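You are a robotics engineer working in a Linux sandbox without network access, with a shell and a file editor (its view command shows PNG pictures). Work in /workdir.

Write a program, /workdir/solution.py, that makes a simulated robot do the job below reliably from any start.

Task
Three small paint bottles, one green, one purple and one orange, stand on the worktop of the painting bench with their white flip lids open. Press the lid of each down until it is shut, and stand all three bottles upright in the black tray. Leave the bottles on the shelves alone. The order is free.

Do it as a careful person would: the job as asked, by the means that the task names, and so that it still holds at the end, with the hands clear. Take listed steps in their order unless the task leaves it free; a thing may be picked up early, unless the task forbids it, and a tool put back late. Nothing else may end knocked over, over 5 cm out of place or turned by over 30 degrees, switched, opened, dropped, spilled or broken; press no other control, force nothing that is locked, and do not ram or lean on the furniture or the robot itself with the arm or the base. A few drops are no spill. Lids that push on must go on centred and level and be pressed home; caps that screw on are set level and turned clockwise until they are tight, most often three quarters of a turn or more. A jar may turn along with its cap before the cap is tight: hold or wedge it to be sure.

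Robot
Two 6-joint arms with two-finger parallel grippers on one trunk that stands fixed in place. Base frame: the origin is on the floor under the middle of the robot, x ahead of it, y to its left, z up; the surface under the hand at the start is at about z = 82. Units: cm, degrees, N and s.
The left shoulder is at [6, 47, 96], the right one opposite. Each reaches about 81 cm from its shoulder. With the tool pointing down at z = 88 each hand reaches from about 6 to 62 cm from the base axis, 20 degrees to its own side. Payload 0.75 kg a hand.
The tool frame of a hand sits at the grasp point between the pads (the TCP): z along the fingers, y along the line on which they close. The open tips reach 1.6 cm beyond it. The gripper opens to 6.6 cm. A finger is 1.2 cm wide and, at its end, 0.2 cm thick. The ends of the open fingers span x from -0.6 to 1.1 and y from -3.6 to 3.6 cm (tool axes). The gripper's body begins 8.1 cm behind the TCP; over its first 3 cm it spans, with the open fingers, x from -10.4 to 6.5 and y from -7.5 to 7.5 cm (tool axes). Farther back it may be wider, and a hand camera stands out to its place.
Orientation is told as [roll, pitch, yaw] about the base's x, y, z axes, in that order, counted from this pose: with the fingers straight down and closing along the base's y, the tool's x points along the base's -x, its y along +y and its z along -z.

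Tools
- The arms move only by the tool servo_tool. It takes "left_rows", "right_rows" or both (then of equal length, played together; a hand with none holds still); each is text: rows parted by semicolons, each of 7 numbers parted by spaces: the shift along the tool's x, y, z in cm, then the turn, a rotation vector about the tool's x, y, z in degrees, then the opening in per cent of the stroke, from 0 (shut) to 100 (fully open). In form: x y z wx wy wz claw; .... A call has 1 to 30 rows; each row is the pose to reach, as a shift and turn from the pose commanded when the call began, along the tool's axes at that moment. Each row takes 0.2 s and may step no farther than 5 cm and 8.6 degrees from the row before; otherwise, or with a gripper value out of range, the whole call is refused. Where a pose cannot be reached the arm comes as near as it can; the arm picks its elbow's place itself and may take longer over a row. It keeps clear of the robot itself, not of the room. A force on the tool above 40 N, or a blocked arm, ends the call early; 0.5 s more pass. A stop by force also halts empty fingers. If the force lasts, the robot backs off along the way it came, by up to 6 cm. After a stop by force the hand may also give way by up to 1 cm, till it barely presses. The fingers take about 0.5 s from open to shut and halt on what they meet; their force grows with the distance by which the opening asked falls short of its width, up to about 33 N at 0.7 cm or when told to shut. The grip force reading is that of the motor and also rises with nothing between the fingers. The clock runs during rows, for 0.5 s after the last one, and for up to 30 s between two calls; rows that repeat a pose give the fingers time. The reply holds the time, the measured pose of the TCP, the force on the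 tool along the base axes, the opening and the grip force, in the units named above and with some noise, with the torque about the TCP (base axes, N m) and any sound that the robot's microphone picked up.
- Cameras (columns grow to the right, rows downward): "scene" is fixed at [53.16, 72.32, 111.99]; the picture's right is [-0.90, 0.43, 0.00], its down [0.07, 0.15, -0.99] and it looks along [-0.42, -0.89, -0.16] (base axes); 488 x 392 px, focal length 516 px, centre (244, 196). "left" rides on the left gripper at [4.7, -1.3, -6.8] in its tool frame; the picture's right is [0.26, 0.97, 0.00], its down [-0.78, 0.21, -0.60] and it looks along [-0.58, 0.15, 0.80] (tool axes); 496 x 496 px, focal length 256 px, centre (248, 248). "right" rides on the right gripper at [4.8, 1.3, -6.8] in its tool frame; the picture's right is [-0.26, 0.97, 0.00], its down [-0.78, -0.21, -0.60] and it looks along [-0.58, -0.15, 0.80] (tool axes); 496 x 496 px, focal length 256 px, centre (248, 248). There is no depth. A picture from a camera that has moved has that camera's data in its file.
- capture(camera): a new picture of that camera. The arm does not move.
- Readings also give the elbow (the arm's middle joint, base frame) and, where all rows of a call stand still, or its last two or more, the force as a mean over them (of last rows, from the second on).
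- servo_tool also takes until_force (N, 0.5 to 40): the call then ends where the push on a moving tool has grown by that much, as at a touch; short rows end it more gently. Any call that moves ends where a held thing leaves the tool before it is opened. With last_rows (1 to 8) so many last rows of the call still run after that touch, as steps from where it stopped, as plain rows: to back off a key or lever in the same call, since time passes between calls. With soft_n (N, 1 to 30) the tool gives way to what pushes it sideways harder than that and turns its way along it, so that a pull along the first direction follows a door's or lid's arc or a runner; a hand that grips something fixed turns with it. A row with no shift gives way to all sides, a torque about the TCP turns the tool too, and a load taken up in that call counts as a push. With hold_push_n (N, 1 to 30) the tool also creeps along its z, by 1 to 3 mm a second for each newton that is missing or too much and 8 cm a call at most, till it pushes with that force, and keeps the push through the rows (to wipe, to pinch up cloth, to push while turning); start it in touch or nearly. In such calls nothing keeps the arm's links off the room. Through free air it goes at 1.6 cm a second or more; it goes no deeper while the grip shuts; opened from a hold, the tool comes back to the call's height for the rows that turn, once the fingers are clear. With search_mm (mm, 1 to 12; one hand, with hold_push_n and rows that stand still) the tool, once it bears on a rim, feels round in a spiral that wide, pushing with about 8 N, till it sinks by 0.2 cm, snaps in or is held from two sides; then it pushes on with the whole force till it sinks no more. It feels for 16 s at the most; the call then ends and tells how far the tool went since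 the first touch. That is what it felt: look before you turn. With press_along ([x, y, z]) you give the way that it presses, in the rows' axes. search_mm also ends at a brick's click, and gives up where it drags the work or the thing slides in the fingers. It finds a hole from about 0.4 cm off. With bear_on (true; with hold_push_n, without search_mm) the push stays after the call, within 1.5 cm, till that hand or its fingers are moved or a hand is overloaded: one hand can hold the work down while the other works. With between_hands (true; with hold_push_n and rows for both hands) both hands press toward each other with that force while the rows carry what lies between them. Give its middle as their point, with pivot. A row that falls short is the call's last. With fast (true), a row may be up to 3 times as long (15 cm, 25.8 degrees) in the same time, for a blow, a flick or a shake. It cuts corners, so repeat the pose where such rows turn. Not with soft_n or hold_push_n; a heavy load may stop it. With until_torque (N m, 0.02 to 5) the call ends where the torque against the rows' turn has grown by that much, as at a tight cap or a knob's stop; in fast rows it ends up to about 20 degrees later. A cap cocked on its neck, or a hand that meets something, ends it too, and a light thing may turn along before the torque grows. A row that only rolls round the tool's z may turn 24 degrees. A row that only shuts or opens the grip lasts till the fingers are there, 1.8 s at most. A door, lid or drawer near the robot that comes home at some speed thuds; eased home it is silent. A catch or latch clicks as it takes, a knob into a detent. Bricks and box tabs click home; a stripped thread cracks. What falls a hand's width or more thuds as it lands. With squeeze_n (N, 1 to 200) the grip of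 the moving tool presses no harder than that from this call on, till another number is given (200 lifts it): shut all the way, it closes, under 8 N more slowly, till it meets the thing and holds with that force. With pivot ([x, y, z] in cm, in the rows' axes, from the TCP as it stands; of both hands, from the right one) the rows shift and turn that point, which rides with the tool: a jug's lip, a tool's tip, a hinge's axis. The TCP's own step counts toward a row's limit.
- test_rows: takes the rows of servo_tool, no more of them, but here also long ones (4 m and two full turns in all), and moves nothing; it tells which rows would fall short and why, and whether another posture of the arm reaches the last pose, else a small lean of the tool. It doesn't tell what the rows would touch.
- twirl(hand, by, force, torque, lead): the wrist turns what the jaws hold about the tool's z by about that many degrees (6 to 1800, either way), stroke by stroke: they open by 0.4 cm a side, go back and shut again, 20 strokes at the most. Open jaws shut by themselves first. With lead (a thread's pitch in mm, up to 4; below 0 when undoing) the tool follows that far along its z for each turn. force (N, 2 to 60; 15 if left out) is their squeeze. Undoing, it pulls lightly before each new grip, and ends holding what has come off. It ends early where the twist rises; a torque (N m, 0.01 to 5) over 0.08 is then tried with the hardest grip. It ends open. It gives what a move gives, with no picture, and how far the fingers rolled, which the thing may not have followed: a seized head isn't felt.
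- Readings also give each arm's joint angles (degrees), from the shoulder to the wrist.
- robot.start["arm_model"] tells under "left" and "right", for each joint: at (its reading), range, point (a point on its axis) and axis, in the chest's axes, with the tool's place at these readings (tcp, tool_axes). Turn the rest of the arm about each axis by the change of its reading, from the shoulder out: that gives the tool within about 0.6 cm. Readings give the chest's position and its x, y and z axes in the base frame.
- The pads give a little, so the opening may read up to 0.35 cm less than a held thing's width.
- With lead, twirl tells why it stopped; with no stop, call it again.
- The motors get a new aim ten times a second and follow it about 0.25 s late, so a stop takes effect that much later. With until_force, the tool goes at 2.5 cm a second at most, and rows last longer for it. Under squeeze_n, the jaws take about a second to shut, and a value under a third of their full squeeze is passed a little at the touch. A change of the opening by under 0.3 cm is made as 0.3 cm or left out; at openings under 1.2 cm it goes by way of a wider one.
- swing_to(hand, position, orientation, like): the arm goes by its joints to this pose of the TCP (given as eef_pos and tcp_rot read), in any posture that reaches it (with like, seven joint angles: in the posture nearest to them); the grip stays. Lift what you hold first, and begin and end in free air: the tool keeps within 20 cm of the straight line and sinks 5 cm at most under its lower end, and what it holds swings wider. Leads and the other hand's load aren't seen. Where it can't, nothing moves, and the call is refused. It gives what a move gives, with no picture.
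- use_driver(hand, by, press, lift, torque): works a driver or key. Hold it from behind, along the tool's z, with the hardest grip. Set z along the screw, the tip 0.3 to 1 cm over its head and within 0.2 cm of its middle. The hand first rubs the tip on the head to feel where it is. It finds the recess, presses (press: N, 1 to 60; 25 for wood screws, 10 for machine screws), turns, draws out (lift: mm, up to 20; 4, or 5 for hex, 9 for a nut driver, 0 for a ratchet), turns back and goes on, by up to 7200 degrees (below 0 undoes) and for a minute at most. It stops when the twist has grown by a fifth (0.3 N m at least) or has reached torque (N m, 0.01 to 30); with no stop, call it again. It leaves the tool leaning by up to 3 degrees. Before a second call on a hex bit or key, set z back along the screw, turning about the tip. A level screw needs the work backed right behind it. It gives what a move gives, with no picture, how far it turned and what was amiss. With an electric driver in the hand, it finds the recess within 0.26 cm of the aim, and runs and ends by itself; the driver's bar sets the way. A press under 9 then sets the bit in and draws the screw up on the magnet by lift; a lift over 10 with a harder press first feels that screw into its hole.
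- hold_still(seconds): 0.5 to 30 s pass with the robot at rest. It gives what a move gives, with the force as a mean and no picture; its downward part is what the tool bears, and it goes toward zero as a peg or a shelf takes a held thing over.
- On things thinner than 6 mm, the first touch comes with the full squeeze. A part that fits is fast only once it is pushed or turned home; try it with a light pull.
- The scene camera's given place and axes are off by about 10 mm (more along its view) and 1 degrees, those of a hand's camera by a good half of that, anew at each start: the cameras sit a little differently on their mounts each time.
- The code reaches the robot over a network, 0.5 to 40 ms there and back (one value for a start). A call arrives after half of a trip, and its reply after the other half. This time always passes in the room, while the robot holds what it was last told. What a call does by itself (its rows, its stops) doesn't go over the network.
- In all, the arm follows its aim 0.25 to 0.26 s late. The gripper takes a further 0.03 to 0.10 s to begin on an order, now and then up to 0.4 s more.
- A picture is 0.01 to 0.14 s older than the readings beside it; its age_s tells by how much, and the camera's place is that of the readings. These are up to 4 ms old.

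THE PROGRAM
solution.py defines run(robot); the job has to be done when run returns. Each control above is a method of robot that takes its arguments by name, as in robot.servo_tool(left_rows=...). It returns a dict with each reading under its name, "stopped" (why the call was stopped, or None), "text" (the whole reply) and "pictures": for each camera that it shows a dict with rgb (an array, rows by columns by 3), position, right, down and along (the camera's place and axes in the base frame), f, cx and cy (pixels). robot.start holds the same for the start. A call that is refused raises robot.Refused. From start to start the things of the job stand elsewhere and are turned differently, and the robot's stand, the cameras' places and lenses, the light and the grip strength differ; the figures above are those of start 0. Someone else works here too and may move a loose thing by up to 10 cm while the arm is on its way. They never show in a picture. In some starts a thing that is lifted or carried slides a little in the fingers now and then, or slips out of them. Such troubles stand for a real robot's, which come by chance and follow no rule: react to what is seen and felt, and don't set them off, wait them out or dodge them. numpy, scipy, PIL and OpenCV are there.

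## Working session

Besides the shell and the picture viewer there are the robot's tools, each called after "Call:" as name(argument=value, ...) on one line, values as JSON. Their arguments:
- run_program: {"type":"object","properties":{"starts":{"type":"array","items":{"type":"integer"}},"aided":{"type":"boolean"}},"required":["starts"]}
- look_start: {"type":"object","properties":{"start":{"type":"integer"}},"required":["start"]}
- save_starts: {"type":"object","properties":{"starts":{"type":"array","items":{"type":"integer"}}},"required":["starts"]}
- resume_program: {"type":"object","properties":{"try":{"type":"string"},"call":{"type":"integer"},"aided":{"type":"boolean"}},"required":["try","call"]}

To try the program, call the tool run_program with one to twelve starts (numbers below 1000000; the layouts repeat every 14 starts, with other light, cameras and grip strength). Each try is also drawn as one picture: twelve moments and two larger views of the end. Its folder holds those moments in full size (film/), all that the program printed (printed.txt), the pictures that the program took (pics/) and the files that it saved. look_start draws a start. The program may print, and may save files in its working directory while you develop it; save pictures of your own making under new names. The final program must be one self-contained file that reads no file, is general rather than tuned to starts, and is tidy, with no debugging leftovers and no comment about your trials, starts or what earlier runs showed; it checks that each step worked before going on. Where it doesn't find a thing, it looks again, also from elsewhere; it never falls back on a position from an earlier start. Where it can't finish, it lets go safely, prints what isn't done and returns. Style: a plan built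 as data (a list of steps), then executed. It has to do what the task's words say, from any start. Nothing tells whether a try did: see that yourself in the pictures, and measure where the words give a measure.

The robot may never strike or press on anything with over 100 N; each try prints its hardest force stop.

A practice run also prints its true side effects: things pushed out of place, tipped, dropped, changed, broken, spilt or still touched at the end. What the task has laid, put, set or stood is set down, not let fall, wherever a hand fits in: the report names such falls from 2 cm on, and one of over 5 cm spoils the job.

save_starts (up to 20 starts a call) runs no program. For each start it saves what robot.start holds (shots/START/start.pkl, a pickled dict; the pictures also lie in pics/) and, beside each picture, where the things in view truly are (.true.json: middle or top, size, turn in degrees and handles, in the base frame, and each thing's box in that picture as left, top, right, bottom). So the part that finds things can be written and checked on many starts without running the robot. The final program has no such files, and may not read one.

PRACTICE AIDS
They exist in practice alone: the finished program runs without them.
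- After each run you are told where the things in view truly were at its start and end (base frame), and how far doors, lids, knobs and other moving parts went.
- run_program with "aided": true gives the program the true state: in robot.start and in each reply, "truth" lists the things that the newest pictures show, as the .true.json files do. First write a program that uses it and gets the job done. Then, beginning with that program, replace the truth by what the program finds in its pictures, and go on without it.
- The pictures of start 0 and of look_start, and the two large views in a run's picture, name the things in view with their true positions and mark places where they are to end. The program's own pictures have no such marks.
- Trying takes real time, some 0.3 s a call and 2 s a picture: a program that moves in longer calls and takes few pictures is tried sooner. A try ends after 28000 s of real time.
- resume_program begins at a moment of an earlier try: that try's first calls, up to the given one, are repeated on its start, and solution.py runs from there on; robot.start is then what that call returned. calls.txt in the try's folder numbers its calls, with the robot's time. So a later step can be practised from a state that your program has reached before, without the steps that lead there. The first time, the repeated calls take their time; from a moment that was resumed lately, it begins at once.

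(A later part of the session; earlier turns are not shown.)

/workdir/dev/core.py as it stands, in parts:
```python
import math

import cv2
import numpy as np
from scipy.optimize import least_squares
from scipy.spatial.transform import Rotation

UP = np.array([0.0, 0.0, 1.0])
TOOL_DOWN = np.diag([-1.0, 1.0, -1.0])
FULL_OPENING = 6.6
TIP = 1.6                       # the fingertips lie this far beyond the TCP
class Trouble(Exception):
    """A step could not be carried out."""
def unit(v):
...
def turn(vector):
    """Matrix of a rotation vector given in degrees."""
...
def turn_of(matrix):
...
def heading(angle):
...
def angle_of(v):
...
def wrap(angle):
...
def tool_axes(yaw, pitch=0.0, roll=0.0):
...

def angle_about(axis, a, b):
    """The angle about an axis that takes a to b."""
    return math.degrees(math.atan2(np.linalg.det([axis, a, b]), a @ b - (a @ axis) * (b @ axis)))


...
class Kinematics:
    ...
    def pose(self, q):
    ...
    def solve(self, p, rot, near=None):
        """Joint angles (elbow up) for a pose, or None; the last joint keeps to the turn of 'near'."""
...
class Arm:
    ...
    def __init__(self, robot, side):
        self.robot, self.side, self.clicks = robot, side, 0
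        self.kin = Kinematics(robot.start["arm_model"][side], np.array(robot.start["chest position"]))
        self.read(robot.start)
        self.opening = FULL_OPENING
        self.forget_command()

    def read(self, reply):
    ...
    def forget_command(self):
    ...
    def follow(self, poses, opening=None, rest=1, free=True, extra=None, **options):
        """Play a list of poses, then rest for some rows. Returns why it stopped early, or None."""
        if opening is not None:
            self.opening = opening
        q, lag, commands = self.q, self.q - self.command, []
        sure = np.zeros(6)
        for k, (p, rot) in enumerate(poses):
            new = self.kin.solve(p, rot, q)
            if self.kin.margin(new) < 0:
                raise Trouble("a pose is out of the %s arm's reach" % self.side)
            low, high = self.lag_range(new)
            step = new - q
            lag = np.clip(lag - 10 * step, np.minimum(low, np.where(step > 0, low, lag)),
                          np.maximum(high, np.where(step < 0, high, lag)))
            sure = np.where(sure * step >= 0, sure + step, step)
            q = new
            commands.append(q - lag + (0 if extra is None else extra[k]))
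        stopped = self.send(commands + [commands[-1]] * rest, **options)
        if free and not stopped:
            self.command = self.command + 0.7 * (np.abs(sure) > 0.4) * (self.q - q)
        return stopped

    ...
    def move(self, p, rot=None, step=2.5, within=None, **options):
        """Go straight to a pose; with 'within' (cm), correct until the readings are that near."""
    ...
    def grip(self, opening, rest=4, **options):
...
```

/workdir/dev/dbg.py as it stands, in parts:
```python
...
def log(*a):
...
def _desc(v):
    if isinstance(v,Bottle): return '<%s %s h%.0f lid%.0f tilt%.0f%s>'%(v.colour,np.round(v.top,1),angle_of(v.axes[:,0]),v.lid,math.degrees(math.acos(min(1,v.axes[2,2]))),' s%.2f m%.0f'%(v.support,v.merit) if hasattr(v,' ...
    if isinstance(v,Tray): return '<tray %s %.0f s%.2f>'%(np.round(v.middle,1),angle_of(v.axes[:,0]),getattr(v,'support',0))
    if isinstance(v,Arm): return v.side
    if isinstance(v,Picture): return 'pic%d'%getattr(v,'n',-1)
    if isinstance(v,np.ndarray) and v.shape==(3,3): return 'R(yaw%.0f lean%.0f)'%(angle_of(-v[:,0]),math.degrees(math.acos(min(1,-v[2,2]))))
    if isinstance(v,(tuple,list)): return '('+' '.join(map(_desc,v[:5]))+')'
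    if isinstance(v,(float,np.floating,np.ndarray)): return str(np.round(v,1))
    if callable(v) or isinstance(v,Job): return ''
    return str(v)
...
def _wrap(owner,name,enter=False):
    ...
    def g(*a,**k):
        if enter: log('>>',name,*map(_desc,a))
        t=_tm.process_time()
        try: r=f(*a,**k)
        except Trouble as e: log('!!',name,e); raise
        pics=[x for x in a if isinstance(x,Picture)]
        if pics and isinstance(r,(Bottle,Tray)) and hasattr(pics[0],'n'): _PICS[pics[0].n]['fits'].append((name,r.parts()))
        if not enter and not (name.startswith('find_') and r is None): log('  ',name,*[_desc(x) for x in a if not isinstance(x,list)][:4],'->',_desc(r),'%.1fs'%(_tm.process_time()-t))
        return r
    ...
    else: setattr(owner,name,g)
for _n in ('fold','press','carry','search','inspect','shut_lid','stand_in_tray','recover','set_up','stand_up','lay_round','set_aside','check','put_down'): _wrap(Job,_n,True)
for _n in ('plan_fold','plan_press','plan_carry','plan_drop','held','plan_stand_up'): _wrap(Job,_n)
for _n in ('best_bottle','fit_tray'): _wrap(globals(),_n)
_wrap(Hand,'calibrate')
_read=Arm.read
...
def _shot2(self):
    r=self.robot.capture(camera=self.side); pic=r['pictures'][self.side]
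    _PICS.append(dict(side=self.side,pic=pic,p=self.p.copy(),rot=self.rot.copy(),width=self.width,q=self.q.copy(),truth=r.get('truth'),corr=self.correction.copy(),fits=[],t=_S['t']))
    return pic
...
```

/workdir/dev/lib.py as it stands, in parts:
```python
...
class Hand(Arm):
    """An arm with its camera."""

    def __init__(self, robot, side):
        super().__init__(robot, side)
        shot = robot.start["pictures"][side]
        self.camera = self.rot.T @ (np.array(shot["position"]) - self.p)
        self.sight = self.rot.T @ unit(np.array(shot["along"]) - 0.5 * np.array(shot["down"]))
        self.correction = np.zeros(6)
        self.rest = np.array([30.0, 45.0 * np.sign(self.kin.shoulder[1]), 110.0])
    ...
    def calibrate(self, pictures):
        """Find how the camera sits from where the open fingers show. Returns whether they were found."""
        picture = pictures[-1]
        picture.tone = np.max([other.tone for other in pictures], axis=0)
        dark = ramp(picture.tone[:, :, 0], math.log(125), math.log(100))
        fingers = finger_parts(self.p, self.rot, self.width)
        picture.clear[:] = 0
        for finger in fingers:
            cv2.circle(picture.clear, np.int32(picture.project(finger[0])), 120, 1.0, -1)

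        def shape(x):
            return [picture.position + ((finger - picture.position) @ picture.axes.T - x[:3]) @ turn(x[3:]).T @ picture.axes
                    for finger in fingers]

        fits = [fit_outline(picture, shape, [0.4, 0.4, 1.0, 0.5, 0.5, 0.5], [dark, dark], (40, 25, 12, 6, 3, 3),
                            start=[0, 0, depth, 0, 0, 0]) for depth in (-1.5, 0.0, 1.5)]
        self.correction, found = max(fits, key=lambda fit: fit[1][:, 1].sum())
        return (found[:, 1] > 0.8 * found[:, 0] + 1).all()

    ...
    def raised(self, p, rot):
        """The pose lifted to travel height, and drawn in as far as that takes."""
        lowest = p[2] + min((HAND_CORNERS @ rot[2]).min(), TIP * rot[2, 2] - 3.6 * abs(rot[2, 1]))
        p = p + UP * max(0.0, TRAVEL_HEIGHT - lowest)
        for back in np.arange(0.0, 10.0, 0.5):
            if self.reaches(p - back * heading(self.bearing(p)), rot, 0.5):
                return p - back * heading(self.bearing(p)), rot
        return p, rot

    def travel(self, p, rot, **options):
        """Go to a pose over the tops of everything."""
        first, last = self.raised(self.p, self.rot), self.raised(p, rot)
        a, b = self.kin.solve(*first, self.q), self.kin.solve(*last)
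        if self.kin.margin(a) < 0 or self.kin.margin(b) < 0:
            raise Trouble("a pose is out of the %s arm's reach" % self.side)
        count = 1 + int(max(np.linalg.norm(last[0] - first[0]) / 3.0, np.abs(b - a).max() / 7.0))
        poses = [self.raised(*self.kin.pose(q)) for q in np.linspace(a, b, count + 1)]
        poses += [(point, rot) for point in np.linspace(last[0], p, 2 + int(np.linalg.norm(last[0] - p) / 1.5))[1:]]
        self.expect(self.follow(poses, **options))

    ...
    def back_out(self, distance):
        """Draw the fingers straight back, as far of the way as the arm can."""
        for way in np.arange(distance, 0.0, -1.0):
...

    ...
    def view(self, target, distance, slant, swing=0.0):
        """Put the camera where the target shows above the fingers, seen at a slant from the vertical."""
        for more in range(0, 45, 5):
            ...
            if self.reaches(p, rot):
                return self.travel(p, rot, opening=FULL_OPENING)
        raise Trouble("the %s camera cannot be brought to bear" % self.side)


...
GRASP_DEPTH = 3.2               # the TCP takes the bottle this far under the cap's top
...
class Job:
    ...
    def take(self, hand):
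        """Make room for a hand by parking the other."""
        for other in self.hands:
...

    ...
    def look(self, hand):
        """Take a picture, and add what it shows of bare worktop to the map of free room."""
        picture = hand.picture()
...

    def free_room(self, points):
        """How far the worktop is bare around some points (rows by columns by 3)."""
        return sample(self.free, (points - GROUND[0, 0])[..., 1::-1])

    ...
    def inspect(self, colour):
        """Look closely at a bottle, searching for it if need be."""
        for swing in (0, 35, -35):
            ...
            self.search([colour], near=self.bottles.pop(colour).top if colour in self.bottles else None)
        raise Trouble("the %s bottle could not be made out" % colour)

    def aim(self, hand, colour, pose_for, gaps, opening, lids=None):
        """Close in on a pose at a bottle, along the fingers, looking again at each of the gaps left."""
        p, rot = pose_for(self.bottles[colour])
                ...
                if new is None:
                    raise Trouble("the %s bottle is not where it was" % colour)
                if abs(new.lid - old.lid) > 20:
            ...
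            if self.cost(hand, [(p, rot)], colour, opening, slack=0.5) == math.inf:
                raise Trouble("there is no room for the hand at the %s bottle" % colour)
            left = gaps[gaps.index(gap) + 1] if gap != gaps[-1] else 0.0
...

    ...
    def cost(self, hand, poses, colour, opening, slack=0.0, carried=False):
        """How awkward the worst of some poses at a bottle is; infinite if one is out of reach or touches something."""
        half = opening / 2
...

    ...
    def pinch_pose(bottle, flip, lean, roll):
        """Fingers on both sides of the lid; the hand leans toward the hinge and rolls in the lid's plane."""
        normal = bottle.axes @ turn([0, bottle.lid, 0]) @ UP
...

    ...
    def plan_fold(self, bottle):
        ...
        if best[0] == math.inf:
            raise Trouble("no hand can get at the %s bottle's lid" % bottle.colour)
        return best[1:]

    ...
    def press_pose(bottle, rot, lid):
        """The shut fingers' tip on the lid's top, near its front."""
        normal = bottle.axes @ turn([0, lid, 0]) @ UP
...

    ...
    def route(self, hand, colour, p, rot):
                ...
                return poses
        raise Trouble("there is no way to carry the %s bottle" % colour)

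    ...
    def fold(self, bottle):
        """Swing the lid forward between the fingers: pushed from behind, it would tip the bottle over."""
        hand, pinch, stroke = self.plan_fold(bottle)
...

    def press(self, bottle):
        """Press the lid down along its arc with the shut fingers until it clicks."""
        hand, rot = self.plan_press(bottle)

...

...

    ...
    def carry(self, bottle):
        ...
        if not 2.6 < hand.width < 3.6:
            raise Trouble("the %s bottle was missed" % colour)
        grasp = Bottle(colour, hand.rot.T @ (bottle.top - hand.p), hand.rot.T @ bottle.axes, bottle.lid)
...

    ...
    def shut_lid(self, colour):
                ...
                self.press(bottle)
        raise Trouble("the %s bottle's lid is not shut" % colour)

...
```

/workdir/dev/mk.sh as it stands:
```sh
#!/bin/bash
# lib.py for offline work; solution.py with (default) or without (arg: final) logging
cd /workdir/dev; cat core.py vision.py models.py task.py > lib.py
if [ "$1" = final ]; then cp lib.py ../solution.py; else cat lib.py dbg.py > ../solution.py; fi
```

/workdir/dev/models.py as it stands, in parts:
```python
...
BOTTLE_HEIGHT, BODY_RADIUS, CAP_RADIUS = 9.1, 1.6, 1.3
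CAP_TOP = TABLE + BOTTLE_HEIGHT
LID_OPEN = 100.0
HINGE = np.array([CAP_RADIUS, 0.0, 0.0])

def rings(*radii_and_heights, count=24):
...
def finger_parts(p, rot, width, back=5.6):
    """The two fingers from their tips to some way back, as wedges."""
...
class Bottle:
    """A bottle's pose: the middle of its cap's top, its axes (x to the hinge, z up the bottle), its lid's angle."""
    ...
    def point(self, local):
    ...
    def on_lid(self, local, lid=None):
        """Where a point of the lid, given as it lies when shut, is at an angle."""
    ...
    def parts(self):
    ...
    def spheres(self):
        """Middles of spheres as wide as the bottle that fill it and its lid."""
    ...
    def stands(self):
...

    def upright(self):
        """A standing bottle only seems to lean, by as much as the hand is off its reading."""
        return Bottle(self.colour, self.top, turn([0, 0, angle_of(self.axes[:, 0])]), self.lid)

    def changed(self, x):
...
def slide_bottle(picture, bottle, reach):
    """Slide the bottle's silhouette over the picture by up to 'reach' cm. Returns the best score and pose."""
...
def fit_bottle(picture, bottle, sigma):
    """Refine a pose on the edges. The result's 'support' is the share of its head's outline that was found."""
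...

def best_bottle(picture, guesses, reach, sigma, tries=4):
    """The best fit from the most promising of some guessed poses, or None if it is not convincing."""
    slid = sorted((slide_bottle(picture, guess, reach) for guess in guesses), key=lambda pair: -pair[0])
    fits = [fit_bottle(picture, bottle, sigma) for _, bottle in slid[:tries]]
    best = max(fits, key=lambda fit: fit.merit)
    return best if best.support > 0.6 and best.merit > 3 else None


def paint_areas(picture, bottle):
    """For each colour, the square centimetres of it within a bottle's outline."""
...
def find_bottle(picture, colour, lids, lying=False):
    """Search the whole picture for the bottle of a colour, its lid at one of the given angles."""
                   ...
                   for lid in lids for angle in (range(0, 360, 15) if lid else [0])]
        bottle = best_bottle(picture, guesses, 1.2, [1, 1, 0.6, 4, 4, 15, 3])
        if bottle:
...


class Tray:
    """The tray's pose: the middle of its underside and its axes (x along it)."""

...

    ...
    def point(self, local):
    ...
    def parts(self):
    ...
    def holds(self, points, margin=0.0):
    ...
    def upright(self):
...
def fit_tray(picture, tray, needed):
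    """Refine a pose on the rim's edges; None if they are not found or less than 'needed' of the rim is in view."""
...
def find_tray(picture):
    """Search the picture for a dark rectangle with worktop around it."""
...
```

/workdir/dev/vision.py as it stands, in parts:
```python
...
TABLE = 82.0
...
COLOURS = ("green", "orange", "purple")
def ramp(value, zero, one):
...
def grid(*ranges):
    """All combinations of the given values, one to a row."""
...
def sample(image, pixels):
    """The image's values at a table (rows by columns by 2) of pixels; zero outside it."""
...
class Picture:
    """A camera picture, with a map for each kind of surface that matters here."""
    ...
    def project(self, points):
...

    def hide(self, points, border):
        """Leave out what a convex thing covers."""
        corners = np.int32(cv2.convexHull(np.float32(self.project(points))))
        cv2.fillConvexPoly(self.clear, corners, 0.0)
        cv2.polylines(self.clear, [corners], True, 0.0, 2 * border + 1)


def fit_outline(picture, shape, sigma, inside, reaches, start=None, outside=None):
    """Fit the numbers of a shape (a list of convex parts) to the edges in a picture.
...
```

View /workdir/view/a.png

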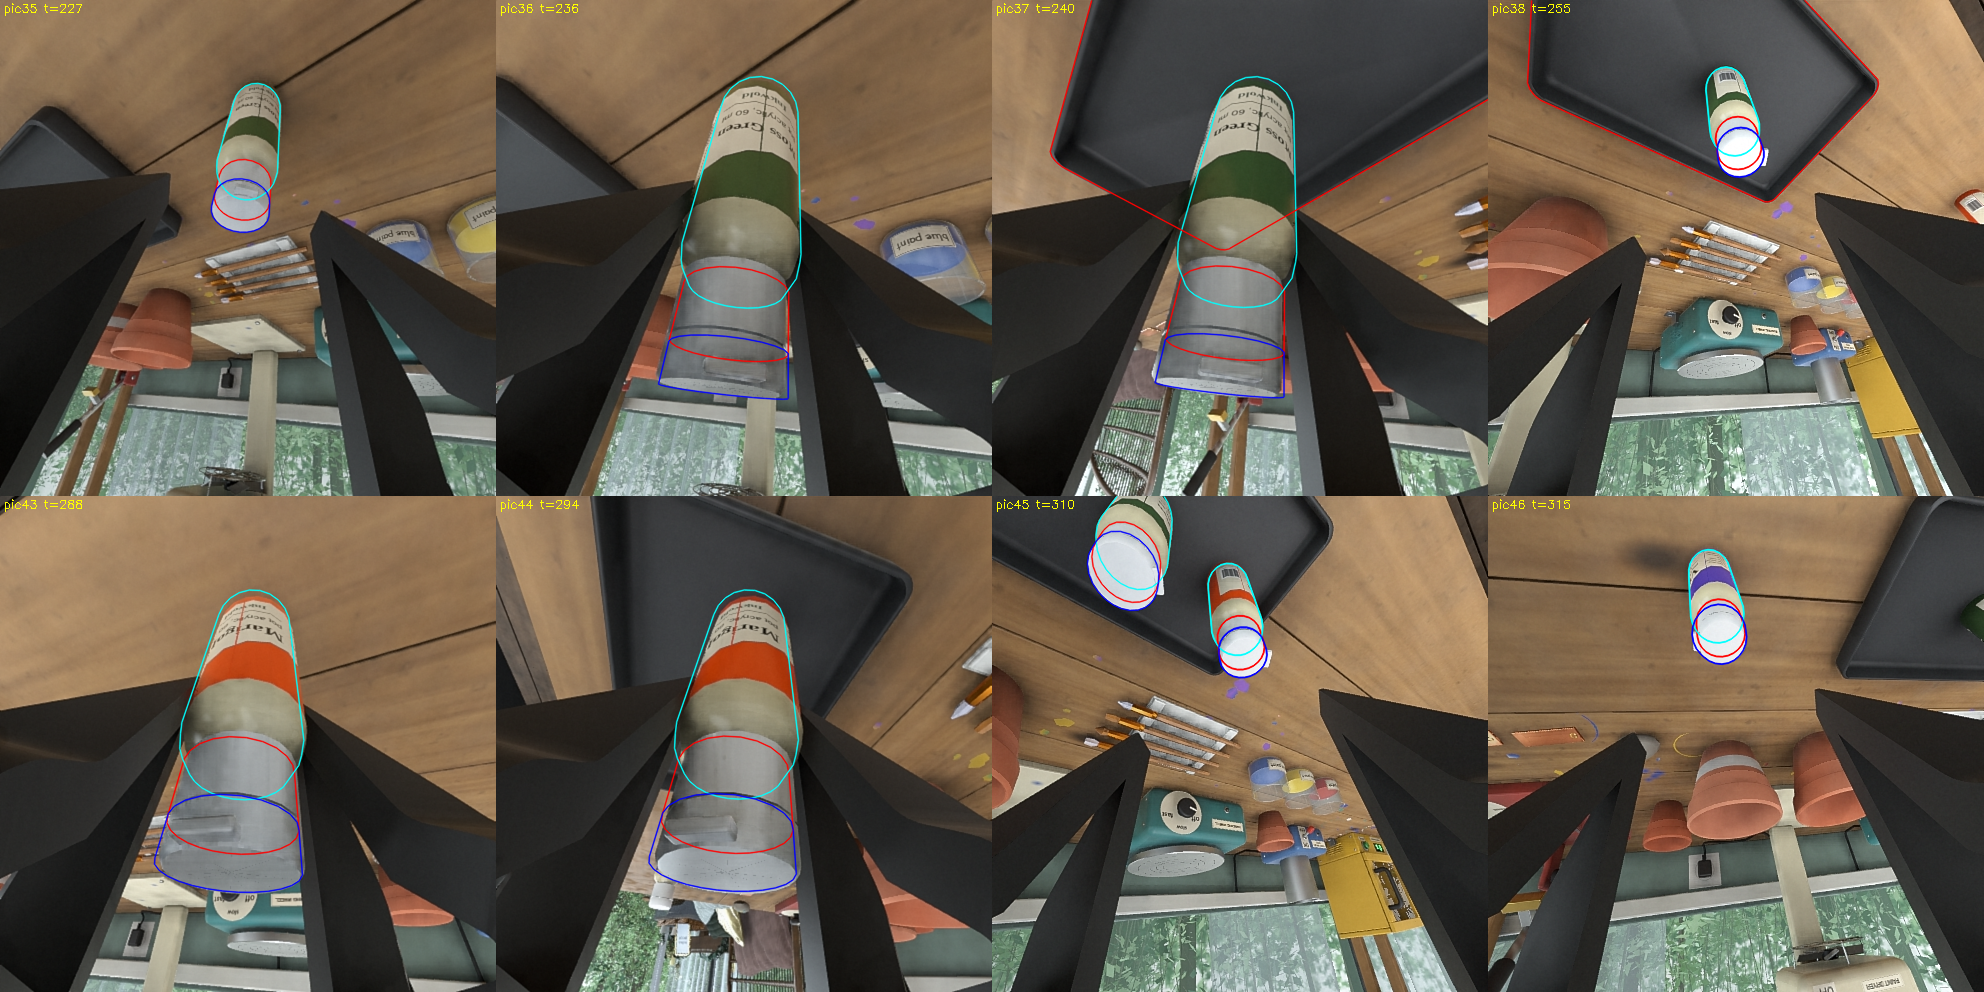

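```bash
cd /workdir/dev; mkdir -p old; cp core.py vision.py models.py task.py old/
python - <<'EOF'
import re
def sub(fn,a,b,count=1):
    s=open(fn).read(); assert a in s,(fn,a); open(fn,'w').write(s.replace(a,b,count))
sub('core.py','import math\n','import copy\nimport itertools\nimport math\n')
sub('core.py','from scipy.optimize import least_squares\n','')
sub('core.py','''def angle_about(axis''','''def righting(axis, wanted):
    """The shortest turn (a rotation vector) that takes one direction to another."""
    normal = np.cross(axis, wanted)
    return normal / (np.linalg.norm(normal) + 1e-9) * math.degrees(math.atan2(np.linalg.norm(normal), axis @ wanted))


def angle_about(axis''')
sub('vision.py','''    def hide(self, points, border):
        """Leave out what a convex thing covers."""
        corners = np.int32(cv2.convexHull(np.float32(self.project(points))))
        cv2.fillConvexPoly(self.clear, corners, 0.0)
        cv2.polylines(self.clear, [corners], True, 0.0, 2 * border + 1)
''','''    def without(self, parts, border=3):
        """This picture, less what some convex parts cover."""
        rest = copy.copy(self)
        rest.clear, rest.evidences = self.clear.copy(), {}
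        for part in parts:
            if ((part - self.position) @ self.axes[2]).min() > 0.5:
                corners = np.int32(cv2.convexHull(np.float32(self.project(part))))
                cv2.fillConvexPoly(rest.clear, corners, 0.0)
                cv2.polylines(rest.clear, [corners], True, 0.0, 2 * border + 1)
        return rest
''')
sub('models.py','''    def upright(self):
        """A standing bottle only seems to lean, by as much as the hand is off its reading."""
        return Bottle(self.colour, self.top, turn([0, 0, angle_of(self.axes[:, 0])]), self.lid)
''','''    def waist(self):
        """The point of its axis by which it is carried."""
        return self.point([0, 0, -GRASP_DEPTH])

    def lowest(self):
        return np.vstack(self.parts()[:2])[:, 2].min()

    def levelled(self):
        """A bottle at rest only seems to slant, by as much as the hand is off its reading."""
        axis = self.axes[:, 2]
        if self.stands():
            return self.moved(turn(righting(axis, UP)), self.top, self.top)
        if abs(axis[2]) < 0.15:
            return self.moved(turn(righting(axis, heading(angle_of(axis)))), self.waist(), self.waist())
        return self

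    def moved(self, rot, origin, new_origin):
        """This bottle turned about a point that then goes to another place."""
        return Bottle(self.colour, new_origin + rot @ (self.top - origin), rot @ self.axes, self.lid)
''')
sub('models.py','''LID_OPEN = 100.0
''','''GRASP_DEPTH = 3.2               # a bottle is carried this far under its cap's top
LID_OPEN = 100.0
''')
sub('models.py','''def best_bottle(picture, guesses, reach, sigma, tries=4):
    """The best fit from the most promising of some guessed poses, or None if it is not convincing."""
    slid = sorted((slide_bottle(picture, guess, reach) for guess in guesses), key=lambda pair: -pair[0])
    fits = [fit_bottle(picture, bottle, sigma) for _, bottle in slid[:tries]]
    best = max(fits, key=lambda fit: fit.merit)
    return best if best.support > 0.6 and best.merit > 3 else None
''','''def best_bottle(picture, guesses, reach, sigma, support=0.6):
    """The best fit from the most promising of some guessed poses, or None if it is not convincing."""
    slid = sorted((slide_bottle(picture, guess, reach) for guess in guesses), key=lambda pair: -pair[0])
    bottles = [bottle for _, bottle in slid]
    promising = set(bottles[:3]) | set({bottle.lid: bottle for bottle in reversed(bottles)}.values())
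    best = max((fit_bottle(picture, bottle, sigma) for bottle in promising), key=lambda fit: fit.merit)
    return best if best.support > support and best.merit > 2 else None
''')
sub('models.py','''bottle = best_bottle(picture, guesses, 1.2, [1, 1, 0.6, 4, 4, 15, 3])''','''bottle = best_bottle(picture, guesses, 1.2, [1, 1, 0.6, 4 + 4 * lying, 4 + 4 * lying, 15, 3])''')
sub('models.py','''class Tray:''','''class Load:
    """A bottle in a hand. Its label and paint, as first seen there, show how it has slid since."""

    def __init__(self, hand, bottle, picture):
        waist = hand.rot.T @ (bottle.waist() - hand.p) * [1, 0, 1]
        self.first = self.pose = bottle.moved(hand.rot.T, bottle.waist(), waist)
        self.hand, self.origin, self.match = hand, bottle.waist(), 1.0
        front = angle_of(self.pose.axes.T @ (hand.camera - waist))
        angles, heights = grid(np.arange(-45, 46, 7.5), np.arange(-8.8, 0.7, 0.2)).T
        radii = np.interp(heights, [-2.4, -1.9, -1.4, -1.35], [BODY_RADIUS, 1.5, 1.2, CAP_RADIUS])
        skin = self.pose.point(np.array([heading(front + angle) for angle in angles]) * radii[:, None] + heights[:, None] * UP)
        self.skin = skin[sample(picture.clear, picture.project(hand.p + skin[None] @ hand.rot.T))[0] > 0.99]
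        self.looks = self.tones(picture, np.zeros((1, 3)))[0]

    def slipped(self, along, across, tilt):
        """The turn and the waist's new place after a slip between the pads."""
        axis = self.first.axes[:, 2]
        rot = turn([0, tilt, 0])
        return rot, self.first.waist() + rot @ (along * axis + across * np.cross([0, 1, 0], axis))

    def tones(self, picture, slips):
        poses = [self.slipped(*slip) for slip in slips]
        skins = np.array([waist + (self.skin - self.first.waist()) @ rot.T for rot, waist in poses])
        tones = sample(cv2.GaussianBlur(picture.tone, (0, 0), 2.0), picture.project(self.hand.p + skins @ self.hand.rot.T))
        tones = (tones - tones.mean(axis=1, keepdims=True)).reshape(len(slips), -1)
        return tones / (np.linalg.norm(tones, axis=1, keepdims=True) + 1e-6)

    def follow(self, picture):
        slips = grid(np.arange(-3.6, 1.1, 0.2), np.arange(-0.8, 0.9, 0.4), np.arange(-48.0, 49.0, 4.0))
        for size in (1.0, 0.5, 0.25, 0.25):
            matches = self.tones(picture, slips) @ self.looks
            best = slips[(matches - np.abs(slips) @ [0.004, 0.02, 0.0005]).argmax()]
            slips = best + size * grid(*[np.linspace(-1, 1, 5)] * 3) * [0.3, 0.4, 5.0]
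        rot, waist = self.slipped(*best)
        self.pose, self.match, self.slip = self.first.moved(rot, self.first.waist(), waist), matches.max(), best

    def bottle(self, p=None, rot=None):
        """The bottle in the base frame, with the hand where it is or at another pose."""
        return self.pose.moved(self.hand.rot if rot is None else rot, np.zeros(3), self.hand.p if p is None else p)

    def hand_pose(self, spot, rot):
        """The hand's pose that has the bottle's waist over a spot and its lowest point at the spot's height."""
        bottle = self.bottle(np.zeros(3), rot)
        return spot - [*bottle.waist()[:2], bottle.lowest()], rot


class Tray:''')
sub('models.py','''    def upright(self):
        return Tray(''','''    def levelled(self):
        return Tray(''')
EOF
cat > task.py <<'EOF'


# ---------------------------------------------------------------- the hands

TRAVEL_HEIGHT = 96.5            # a travelling hand stays above this, clear of all that stands on the bench
HAND_BOXES = np.array([[[-10.4, -7.5, -30.0], [6.5, 7.5, -8.1]], [[2.7, -3.3, -8.1], [6.7, 3.3, -5.8]]])
HAND_CORNERS = np.vstack([grid(box[:, 0], np.linspace(*box[:, 1], 3), box[1:, 2]) for box in HAND_BOXES])


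def box_distance(points, boxes):
    outside = np.maximum(boxes[:, None, 0] - points, points - boxes[:, None, 1]).clip(min=0)
    return np.linalg.norm(outside, axis=2).min()


def apart(a, b):
    """The distance between places, seen from above."""
    return np.linalg.norm((a - b)[..., :2], axis=-1)


class Hand(Arm):
    """An arm with its camera."""

    def __init__(self, robot, side):
        super().__init__(robot, side)
        shot = robot.start["pictures"][side]
        self.camera = self.rot.T @ (np.array(shot["position"]) - self.p)
        self.sight = self.rot.T @ unit(np.array(shot["along"]) - 0.5 * np.array(shot["down"]))
        self.correction = np.zeros(6)
        self.rest = np.array([30.0, 45.0 * np.sign(self.kin.shoulder[1]), 110.0])

    def shot(self):
        return self.robot.capture(camera=self.side)["pictures"][self.side]

    def picture(self):
        return Picture(self.shot(), self.correction).without(finger_parts(self.p, self.rot, self.width, back=7.5))

    def calibrate(self, pictures):
        """Find how the camera sits from where the open fingers show. Returns whether they were found."""
        picture = pictures[-1]
        picture.tone = np.max([other.tone for other in pictures], axis=0)
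        dark = ramp(picture.tone[:, :, 0], math.log(125), math.log(100))
        fingers = finger_parts(self.p, self.rot, self.width)
        picture.clear[:] = 0
        for finger in fingers:
            cv2.circle(picture.clear, np.int32(picture.project(finger[0])), 120, 1.0, -1)

        def shape(x):
            return [picture.position + ((finger - picture.position) @ picture.axes.T - x[:3]) @ turn(x[3:]).T @ picture.axes
                    for finger in fingers]

        fits = [fit_outline(picture, shape, [0.4, 0.4, 1.0, 0.5, 0.5, 0.5], [dark, dark], (40, 25, 12, 6, 3, 3),
                            start=[0, 0, depth, 0, 0, 0]) for depth in (-1.5, 0.0, 1.5)]
        self.correction, found = max(fits, key=lambda fit: fit[1][:, 1].sum())
        return (found[:, 1] > 0.8 * found[:, 0] + 1).all()

    def reaches(self, p, rot, margin=3.0):
        return self.kin.margin(self.kin.solve(p, rot)) > margin

    def bearing(self, p):
        return angle_of(p - self.kin.shoulder)

    def distance(self, p):
        return apart(p, self.kin.shoulder)

    def raised(self, p, rot):
        """The pose lifted to travel height, and drawn in as far as that takes."""
        lowest = p[2] + min((HAND_CORNERS @ rot[2]).min(), TIP * rot[2, 2] - 3.6 * abs(rot[2, 1]))
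        p = p + UP * max(0.0, TRAVEL_HEIGHT - lowest)
        for back in np.arange(0.0, 10.0, 0.5):
            if self.reaches(p - back * heading(self.bearing(p)), rot, 0.5):
                return p - back * heading(self.bearing(p)), rot
        return p, rot

    def travel(self, p, rot, **options):
        """Go to a pose over the tops of everything."""
        first, last = self.raised(self.p, self.rot), self.raised(p, rot)
        a, b = self.kin.solve(*first, self.q), self.kin.solve(*last)
        if self.kin.margin(a) < 0 or self.kin.margin(b) < 0:
            raise Trouble("a pose is out of the %s arm's reach" % self.side)
        count = 1 + int(max(np.linalg.norm(last[0] - first[0]) / 3.0, np.abs(b - a).max() / 7.0))
        poses = [self.raised(*self.kin.pose(q)) for q in np.linspace(a, b, count + 1)]
        poses += [(point, rot) for point in np.linspace(last[0], p, 2 + int(np.linalg.norm(last[0] - p) / 1.5))[1:]]
        self.expect(self.follow(poses, **options))

    def go(self, p, rot=None, **options):
        self.expect(self.move(p, rot, **options))

    def expect(self, stopped):
        if stopped:
            raise Trouble("the %s arm was %s" % (self.side, stopped))

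    def back_out(self, distance):
        """Draw the fingers straight back, as far of the way as the arm can."""
        for way in np.arange(distance, 0.0, -1.0):
            if self.reaches(self.p - way * self.rot[:, 2], self.rot, 0.5):
                return self.go(self.p - way * self.rot[:, 2], step=1.2)

    def park(self):
        if np.linalg.norm(self.p - self.rest) > 3:
            self.travel(self.rest, tool_axes(0), opening=FULL_OPENING)

    def view(self, target, distance, slant, swing=0.0):
        """Put the camera where the target shows above the fingers, seen at a slant from the vertical."""
        for share, more in grid([1.0, 0.5, 0.0], np.arange(0, 45, 5)):
            rot = tool_axes(self.bearing(target) + share * swing, 10.0 - slant - more)
            p, _ = self.raised(target - rot @ (distance * self.sight + self.camera), rot)
            if self.reaches(p, rot):
                return self.travel(p, rot, opening=FULL_OPENING)
        raise Trouble("the %s camera cannot be brought to bear" % self.side)


# ---------------------------------------------------------------- what is known of the bench

SURVEY = [(38, 22), (38, -24), (36, 0), (49, 22), (49, -26), (38, 42), (38, -44), (50, 0), (52, 42), (52, -44),
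          (27, 20), (27, -20), (27, 0)]
GROUND = grid(np.arange(10.0, 76.0), np.arange(-70.0, 71.0), [TABLE]).reshape(66, 141, 3)
LID_ANGLES = (0.0, 30.0, 45.0, 60.0, 80.0, LID_OPEN, 125.0)
LID_SHUT = 10.0


class Bench:
    """The bottles, the tray and the free room, as the hands' cameras have seen them."""

    def __init__(self, hands):
        self.hands = hands
        self.bottles, self.tray = {}, None
        self.shut = set()
        self.seen_from = {}
        self.swings = {colour: itertools.cycle((0, 45, -45)) for colour in COLOURS}
        self.bare = np.zeros(GROUND.shape[:2], np.float32)
        self.free = np.zeros_like(self.bare)

    def take(self, hand):
        """Make room for a hand by parking the other."""
        for other in self.hands:
            if other is not hand:
                other.park()
        return hand

    def nearest_hand(self, p):
        return min(self.hands, key=lambda hand: hand.distance(p))

    def others(self, colour):
        return [bottle for name, bottle in self.bottles.items() if name != colour]

    def in_tray(self, bottle):
        return bottle.stands() and self.tray.holds(bottle.top, -BODY_RADIUS)

    def free_room(self, points):
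        """How far the worktop is bare around some points (rows by columns by 3)."""
        return sample(self.free, (points - GROUND[0, 0])[..., 1::-1])

    def look(self, hand):
        """Take a picture, and add what it shows of bare worktop to the map of free room."""
        picture = hand.picture()
        near = np.linalg.norm(GROUND - picture.position, axis=2) < 55
        self.bare = np.maximum(self.bare, near * sample(picture.wood * picture.clear, picture.project(GROUND)))
        for bottle in self.bottles.values():
            self.bare[apart(GROUND[:, :, None], bottle.spheres()).min(axis=2) < 3.5] = 1
        known = self.bare if self.tray is None else np.maximum(self.bare, self.tray.holds(GROUND, 2.0))
        self.free = cv2.distanceTransform(np.uint8(cv2.blur(known, (3, 3)) > 0.45), cv2.DIST_L2, 5)
        return picture

    def record(self, picture, bottle):
        self.bottles[bottle.colour] = bottle.levelled()
        self.seen_from[bottle.colour] = np.linalg.norm(bottle.top - picture.position)
        return self.bottles[bottle.colour]

    def note(self, picture, wanted=()):
        """Search a picture for the tray and the bottles. Returns the names of what it shows."""
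        seen = set()
        for colour in COLOURS:
            old = self.bottles.get(colour)
            lids = [old.lid if old else LID_OPEN]
            if colour in wanted and colour not in self.shut:
                lids += [lid for lid in (LID_OPEN, 45.0, 0.0) if abs(lid - lids[0]) > 15]
            poses = (False, True) if old and (colour in wanted or not old.stands()) else (False,)
            found = [find_bottle(picture, colour, lids, lying) for lying in poses]
            new = max(filter(None, found), key=lambda bottle: bottle.merit, default=None)
            distance = np.linalg.norm(new.top - picture.position) if new else math.inf
            if distance < 45:
                seen.add(colour)
                if (not old or distance < self.seen_from[colour] or new.stands() != old.stands()
                        or apart(new.top, old.top) > 0.5 + 0.09 * distance):
                    self.record(picture, new)
        tray = find_tray(picture)
        if tray:
            self.tray = tray.levelled()
            seen.add("tray")
        return seen

    def search(self, names):
        """Look over the bench, first where these things last were. Returns those that were not found."""
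        missing = set(names)
        last = {colour: bottle.waist() for colour, bottle in self.bottles.items()}
        if self.tray:
            last["tray"] = self.tray.middle
        spots = [last[name][:2] for name in sorted(missing & set(last))] + SURVEY
        spots = [np.array([x, y, TABLE + 4]) for x, y in spots]
        while missing and spots:
            if missing <= set(last):
                spots.sort(key=lambda spot: min(apart(spot, last[name]) for name in missing))
            spot = spots.pop(0)
            hand = self.take(self.nearest_hand(spot))
            hand.view(spot, 34.0, 35.0)
            missing -= self.note(self.look(hand), missing)
        return missing

    def track(self, picture, colour, reach, lids=None, swing=12):
        """Find a bottle again near where it was; None if it is not there."""
        old = self.bottles[colour]
        distance = np.linalg.norm(old.top - picture.position)
        view = picture.without([part for other in self.others(colour) for part in other.parts()
                                if np.linalg.norm(other.top - picture.position) < distance])
        shut = colour in self.shut
        guesses = [Bottle(colour, old.top, old.axes @ turn([0, 0, angle]), lid) for lid in ([0.0] if shut else lids or [old.lid])
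                   for angle in (np.arange(-swing, swing + 1, 12) if lid > LID_SHUT else [0])]
        slant = 3.5 if old.stands() else 8.0
        new = best_bottle(view, guesses, reach, [1, 1, 0.8, slant, slant, 12, 0.1 if shut else 8], support=0.5)
        if new is None or new.stands() != old.stands():
            return None
        areas = paint_areas(view, new)
        return None if max(areas.values()) > 2 * areas[colour] + 1 else self.record(picture, new)

    def inspect(self, colour):
        """Look closely at a bottle, searching for it if need be."""
        for _ in range(4):
            waist = self.bottles[colour].waist()
            hand = self.take(self.nearest_hand(waist))
            hand.view(waist + 1.5 * UP, 17.0 if self.bottles[colour].stands() else 22.0, 28.0, next(self.swings[colour]))
            picture = self.look(hand)
            seen = self.note(picture)
            bottle = self.track(picture, colour, 3.0, LID_ANGLES, 180)
            if bottle and apart(bottle.waist(), waist) < 5:
                return bottle
            if colour not in seen and self.search([colour]):
                break
        raise Trouble("the %s bottle could not be made out" % colour)


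# ---------------------------------------------------------------- planning the hands' poses

LID_PRESSABLE, LID_FOLDED = 58.0, 42.0
PINCH_OPENING, GRASP_OPENING = 4.8, 5.2
CARRY_LIFT = 4.2                # of a carried bottle over the worktop: just over the tray's rim


class OutOfReach(Trouble):
    """No hand can do a step with the bottle where it is."""


def pinch_pose(bottle, flip, lean, roll):
    """Fingers on both sides of the lid; the hand leans toward the hinge and rolls in the lid's plane."""
    normal = bottle.axes @ turn([0, bottle.lid, 0]) @ UP
    rot = turn(roll * normal) @ bottle.axes @ turn([0, lean, 0]) @ turn([0, 0, flip]) @ TOOL_DOWN
    return bottle.on_lid([0, 0, 0.4]) - 1.0 * rot[:, 2], rot


def folded_pose(bottle, p, rot, angle):
    hinge, swing = bottle.point(HINGE), turn(-angle * bottle.axes[:, 1])
    return hinge + swing @ (p - hinge), swing @ rot


def press_pose(bottle, rot, lid):
    """The shut fingers' tip on the lid's top, near its front."""
    normal = bottle.axes @ turn([0, lid, 0]) @ UP
    tip = bottle.on_lid([-0.55, 0, 0.8], lid) + normal * (np.abs(normal @ rot) @ [0.5, 0.15, 0])
    return tip - TIP * rot[:, 2], rot


def grasp_pose(bottle, rot):
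    """Fingers on both sides of the waist; a lying bottle is taken square, with the tips clear of the worktop."""
    if bottle.stands():
        return bottle.waist(), rot
    across = unit(np.cross(bottle.axes[:, 2], UP))
    rot = turn(righting(rot[:, 1], across * np.sign(across @ rot[:, 1]))) @ rot
    return bottle.waist() - 0.8 * rot[:, 2], rot


class Planner:
    """Chooses, for each thing to be done, the hand and the pose with the most room."""

    def __init__(self, bench):
        self.bench, self.hands = bench, bench.hands

    def cost(self, hand, poses, colour, opening, slack=0.0, carried=False):
        """How awkward the worst of some poses at a bottle is; infinite if one is out of reach or touches something."""
        half = opening / 2
        boxes = np.vstack([HAND_BOXES, [[[-1.2, -half - 0.8, -2.0], [1.5, half + 0.8, TIP]],
                                        [[-2.4, -half - 2.0, -8.1], [3.2, half + 2.0, -2.0]]]])
        worst, q = 0.0, None
        for p, rot in poses:
            q = hand.kin.solve(p, rot, q)
            margin = hand.kin.margin(q)
            if margin < 4 - 6 * slack:
                return math.inf
            corners = p + HAND_CORNERS @ rot.T
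            gap = min([(corners[:, 2] - TABLE - 1.0 - Tray.HEIGHT * self.bench.tray.holds(corners, 2.0)).min()]
                      + [box_distance((bottle.spheres() - p) @ rot, HAND_BOXES if name == colour else boxes) - BODY_RADIUS
                         for name, bottle in self.bench.bottles.items() if not (carried and name == colour)])
            if gap < 0.7 - slack:
                return math.inf
            clutter = ramp(self.bench.free_room(corners[None])[0], 3.0, 0.0) * ramp(corners[:, 0], 25.0, 30.0)
            low = ramp(corners[:, 2], 95.0, 88.0) * (0.2 + clutter)
            worst = max(worst, 15 * ramp(margin, 14.0, 4.0) + 25 * ramp(gap, 2.0, 0.5) + 40 * low.max())
        return worst

    def cheapest(self, options, colour, opening, carried=False):
        """Of options (bias, hand, poses, choice), the least sum of bias and cost, with its hand and choice."""
        best = (math.inf, None, None)
        for bias, hand, poses, choice in sorted(options, key=lambda option: option[0]):
            if bias >= best[0]:
                break
            total = bias + self.cost(hand, poses, colour, opening, carried=carried)
            if total < best[0]:
                best = total, hand, choice
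        return best

    def choose(self, options, colour, opening):
        _, hand, choice = self.cheapest(options, colour, opening)
        if hand is None:
            raise OutOfReach("no hand can get at the %s bottle" % colour)
        return hand, choice

    def fold(self, bottle):
        """The hand, its pinch and the angle of the stroke that swing the lid forward."""
        def poses(p, rot, stroke):
            yield p - 6.5 * rot[:, 2], rot
            for angle in np.linspace(0, stroke, 4):
                last, last_rot = folded_pose(bottle, p, rot, angle)
                yield last, last_rot
            yield last - 3 * last_rot[:, 2], last_rot

        needed, options = min(bottle.lid - LID_FOLDED, 65.0), []
        for pinch in grid([0, 180], np.arange(-30, 51, 5), [0, -15, 15, -30, 30]):
            p, rot = pinch_pose(bottle, *pinch)
            for hand, stroke in itertools.product(self.hands, {min(needed, most) for most in (65, 42, 30, 20)}):
                bias = abs(pinch[1] - stroke / 2) / 2 + abs(pinch[2]) + pinch[0] / 60 + 2 * (needed - stroke)
                options.append((bias + hand.distance(p) / 2, hand, poses(p, rot, stroke), (pinch, stroke)))
        return self.choose(options, bottle.colour, PINCH_OPENING)

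    def press(self, bottle):
        """The hand and its turn for pressing the lid; its camera is to see the lid from the side."""
        options = []
        for hand, (lean, swing) in itertools.product(self.hands, grid(np.arange(0, 51, 10), np.arange(-180, 180, 15))):
            rot = tool_axes(hand.bearing(bottle.top) + swing, -lean)
            first, last = press_pose(bottle, rot, bottle.lid)[0], press_pose(bottle, rot, 0.0)[0]
            bias = lean + abs(swing) / 15 + 12 * abs(rot[:, 1] @ bottle.axes[:, 1]) + hand.distance(bottle.top) / 2
            options.append((bias, hand, [(first - 6 * rot[:, 2], rot), (first, rot), (last - 2 * UP, rot)], rot))
        return self.choose(options, bottle.colour, 0.0)

    @staticmethod
    def visit(p, rot):
        """The poses by which a hand comes to a bottle and lifts it, or sets it down and leaves it."""
        return [(p - 8 * rot[:, 2], rot), (p - 4 * rot[:, 2], rot), (p - 0.5 * UP, rot), (p + (CARRY_LIFT + 0.3) * UP, rot)]

    def stand_up(self, bottle):
        """The hand and its turn for taking a lying bottle so that it can be swung upright where it is."""
        options, swing = [], righting(bottle.axes[:, 2], UP)
        for hand, (flip, lean) in itertools.product(self.hands, grid([0, 180], np.arange(20, 46, 3))):
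            rot = turn([0, 0, angle_of(bottle.axes[:, 2])]) @ turn([0, lean, 0]) @ turn([0, 0, flip]) @ TOOL_DOWN
            p, rot = grasp_pose(bottle, rot)
            end = np.array([*p[:2], TABLE + BOTTLE_HEIGHT - GRASP_DEPTH + 0.4])
            arc = [(p + share * (end - p) + CARRY_LIFT * UP, turn(share * swing) @ rot) for share in np.linspace(0, 1, 5)]
            options.append((hand.distance(p) / 2, hand, self.visit(p, rot) + arc + self.visit(end, arc[-1][1]), rot))
        return self.choose(options, bottle.colour, GRASP_OPENING)

    def tray_spots(self, hand, colour):
        """Free spots in the tray with their biases: room is kept on the near side for bottles still to come."""
        tray, others = self.bench.tray, self.bench.others(colour)
        waiting = sum(self.bench.nearest_hand(other.top) is hand for other in others if not tray.holds(other.top))

        def is_free(spot):
            return all(apart(spot, other.spheres()).min() > 5.0 for other in others)

        row = sorted((tray.point([x, 0, Tray.FLOOR]) for x in (-6.3, 0, 6.3)), key=hand.distance)
        row = [spot for spot in row if is_free(spot)] or row
        wanted = row[min(waiting, len(row) - 1)]
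        spots = tray.point(grid(np.linspace(-6.3, 6.3, 5), [-2.8, 0, 2.8], [Tray.FLOOR]))
        return [(5 * apart(spot, wanted), spot) for spot in spots if is_free(spot)]

    def bench_spots(self, hand, colour):
        """Roomy spots on the worktop, as near to the tray as that allows."""
        tray, spots = self.bench.tray, grid(np.arange(28.0, 45.0, 4), np.arange(-48.0, 49.0, 4), [TABLE])
        room = np.min([self.bench.free_room(spots[None])[0]]
                      + [apart(spots[:, None], other.spheres()).min(axis=1) - 3 for other in self.bench.others(colour)], axis=0)
        biases = apart(spots, tray.middle) + np.abs(spots[:, 0] - 36) + 60 * ramp(room, 10.0, 5.0) + 30 * tray.holds(spots, 9.0)
        return [(biases[k], spots[k]) for k in np.argsort(biases) if room[k] > 5 and not tray.holds(spots[k], 6.0)][:12]

    def drop(self, hand, bottle, lean, spots):
        """The cheapest of some spots for a bottle held with this lean: its cost, the hand, the spot and the turn."""
        height = BOTTLE_HEIGHT - GRASP_DEPTH if bottle.stands() else BODY_RADIUS + 0.8
        options = []
        for (bias, spot), swing in itertools.product(spots(hand, bottle.colour), np.arange(-120, 121, 15)):
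            rot = tool_axes(hand.bearing(spot) + swing, -lean)
            options.append((bias + abs(swing) / (10 if bottle.stands() else 1), hand, self.visit(spot + height * UP, rot), (spot, rot)))
        return self.cheapest(options, bottle.colour, GRASP_OPENING, carried=True)

    def carry(self, bottle, spots):
        """The hand, its turn at the grasp and its lean, with which a bottle can go to one of some spots."""
        best, along = (math.inf,), angle_of(bottle.axes[:, 2])
        for lean, hand in itertools.product(range(10, 56, 5) if bottle.stands() else (0, 15, -15, 30), self.hands):
            if lean >= best[0]:
                continue
            bearing, options = hand.bearing(bottle.top), []
            for yaw in bearing + np.arange(-120, 121, 15) if bottle.stands() else (along, along + 180):
                p, rot = grasp_pose(bottle, tool_axes(yaw, -lean))
                options.append((abs(lean) + abs(wrap(yaw - bearing)) / 10, hand, self.visit(p, rot), rot))
            total, _, rot = self.cheapest(options, bottle.colour, GRASP_OPENING)
            if total < best[0]:
                total += self.drop(hand, bottle, lean, spots)[0]
                if total < best[0]:
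                    best = total, hand, rot, lean
        if best[0] == math.inf:
            raise OutOfReach("no hand can carry the %s bottle there" % bottle.colour)
        return best[1:]

    def route(self, load, spot, rot):
        """Poses that take a held bottle over a spot, low and round other things."""
        hand, colour, start = load.hand, load.pose.colour, load.bottle().waist()
        vias = np.vstack([(start + spot) / 2, grid(np.arange(22.0, 60.0, 2), np.arange(-56.0, 57.0, 2), [TABLE])])
        shares = np.linspace(0, 1, 16)[:, None]
        ways = np.concatenate([start + shares * (vias - start)[:, None], vias[:, None] + shares * (spot - vias)[:, None]], axis=1)
        ways[:, :, 2] = TABLE + CARRY_LIFT
        toll = 1 + 3 * ramp(self.bench.free_room(ways), 5.0, 1.0)
        for other in self.bench.others(colour):
            gaps = apart(ways[:, :, None], other.spheres()).min(axis=2) - (0 if load.bottle().stands() else 4)
            toll += 8 * ramp(gaps, 6.5, 4.5) + 200 * ramp(gaps, 4.8, 3.8)
        lengths = np.linalg.norm(np.diff(ways, axis=1), axis=2)
        swing = turn_of(rot @ hand.rot.T)
        swings = [swing] if np.linalg.norm(swing) < 90 else [swing, swing - 360 * unit(swing)]
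        for k, swing in itertools.product(np.argsort((lengths * toll[:, 1:]).sum(axis=1))[:150], swings):
            along = np.append(0, np.cumsum(lengths[k] + 1e-6))
            count = 2 + int(max(along[-1] / 1.5, np.linalg.norm(swing) / 5))
            eased = (1 - np.cos(np.linspace(0, math.pi, count + 1)[1:])) / 2
            poses = [load.hand_pose(np.array([np.interp(share * along[-1], along, way) for way in ways[k].T]),
                                    turn(share * swing) @ hand.rot) for share in eased]
            if self.cost(hand, poses, colour, 2 * BODY_RADIUS, slack=0.5, carried=True) < math.inf:
                return poses
        raise Trouble("there is no way to carry the %s bottle" % colour)


# ---------------------------------------------------------------- the job

class Job:
    """The steps of the work, and the handling they are made of."""

    def __init__(self, robot):
        self.hands = [Hand(robot, "left"), Hand(robot, "right")]
        self.bench = Bench(self.hands)
        self.planner = Planner(self.bench)
        self.load = None
        self.done = set()
        self.presses = dict.fromkeys(COLOURS, 0)
        self.failures = dict.fromkeys(COLOURS, 0)

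    # ------------------------------------------------------------ handling

    def aim(self, hand, colour, pose_for, gaps, opening):
        """Close in on a pose at a bottle, along the fingers, looking again at each of the gaps left."""
        bench = self.bench
        p, rot = pose_for(bench.bottles[colour])
        bench.take(hand).travel(p - gaps[0] * rot[:, 2], rot, opening=opening)
        for gap, next_gap in zip(gaps, gaps[1:] + (0.0,)):
            for _ in range(3):
                old = bench.bottles[colour]
                new = bench.track(bench.look(hand), colour, 3.0 if gap == gaps[0] else 1.5)
                if new is None or abs(new.lid - old.lid) > 20:
                    raise Trouble("the %s bottle is not as it was" % colour)
                p, rot = pose_for(new)
                if np.linalg.norm(np.cross(p - hand.p, rot[:, 2])) < 0.7:
                    break
                hand.go(p - gap * rot[:, 2], rot, step=1.2)
            if self.planner.cost(hand, [(p, rot)], colour, opening, slack=0.6) == math.inf:
                raise Trouble("there is no room for the hand at the %s bottle" % colour)
            hand.go(p - next_gap * rot[:, 2], rot, step=1.0, within=0.15)
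        return new

    def fold(self, bottle):
        """Swing the lid forward between the fingers: pushed from behind, it would tip the bottle over."""
        hand, (pinch, stroke) = self.planner.fold(bottle)
        bottle = self.aim(hand, bottle.colour, lambda seen: pinch_pose(seen, *pinch), (6.5, 2.0), PINCH_OPENING)
        hand.grip(0.0, squeeze_n=15)
        if not 1.8 < hand.width < 3.0:
            raise Trouble("the %s bottle's lid was missed" % bottle.colour)
        poses = []
        for share in np.linspace(0, 1, 2 + int(stroke / 3.5))[1:]:
            p, rot = folded_pose(bottle, hand.p, hand.rot, share * stroke)
            poses.append((p - (0.25 + share * stroke / 150) * UP, rot))     # bearing down keeps the bottle on its foot
        hand.expect(hand.follow(poses, free=False))
        bottle.lid -= stroke
        hand.grip(PINCH_OPENING)
        hand.back_out(5.0)

    def press(self, bottle):
        """Press the lid down along its arc with the shut fingers until it clicks."""
        hand, rot = self.planner.press(bottle)
        colour, clicks = bottle.colour, hand.clicks

        def above(seen):
            return press_pose(seen, rot, seen.lid)[0] + 0.8 * UP

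        self.bench.take(hand).travel(above(bottle) - 3.5 * rot[:, 2], rot, opening=FULL_OPENING)
        lids = {max(0.0, bottle.lid + change) for change in (-28, -14, 0, 14, 28)}
        bottle = self.bench.track(self.bench.look(hand), colour, 3.0, lids)
        if bottle is None:
            raise Trouble("the %s bottle is not where it was" % colour)
        if bottle.lid > LID_PRESSABLE + 3:
            return
        hand.go(above(bottle) - 2.0 * rot[:, 2], rot, opening=0.0, step=0.7, rest=4)
        hand.go(above(bottle), rot, step=0.7, within=0.15)
        poses = [press_pose(bottle, rot, lid) for lid in np.linspace(bottle.lid, 0.0, 2 + int(abs(bottle.lid) / 5))]
        home = poses[-1][0]
        for depth in (0.3, 0.7, 1.1, 1.5, 1.9):
            hand.expect(hand.follow(poses + [(home - depth * UP, rot)], free=False))
            poses = []
            if hand.clicks > clicks or hand.p[2] - (home[2] - depth) > 1.2:
                break
        self.presses[colour] += 1
        bottle.lid = 0.0
        hand.forget_command()
        hand.go(hand.p + 3.0 * UP, step=0.8)

    def pick(self, hand, bottle, rot):
        """Take a bottle by its waist and lift it."""
        colour = bottle.colour
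        bottle = self.aim(hand, colour, lambda seen: grasp_pose(seen, rot), (8.0, 4.0), GRASP_OPENING)
        hand.grip(0.0, squeeze_n=20)
        if not 2.7 < hand.width < 3.6:
            raise Trouble("the %s bottle was missed" % colour)
        self.load = Load(hand, bottle, hand.picture())
        self.load.floor = bottle.lowest()
        hand.go(hand.p + CARRY_LIFT * UP, step=1.0)
        self.check_load()

    def check_load(self):
        """See how the bottle sits in the fingers. Returns the picture."""
        picture = self.load.hand.picture()
        if self.load.hand.width > 2.0:
            self.load.follow(picture)
        if self.load.hand.width < 2.0 or self.load.match < 0.5:
            raise Trouble("the %s bottle has slipped" % self.load.pose.colour)
        return picture

    def righted(self, rot):
        """The turn of the hand, nearest to this one, that has the held bottle upright."""
        return turn(righting(rot @ self.load.pose.axes[:, 2], UP)) @ rot

    def set_down(self, spot, rot):
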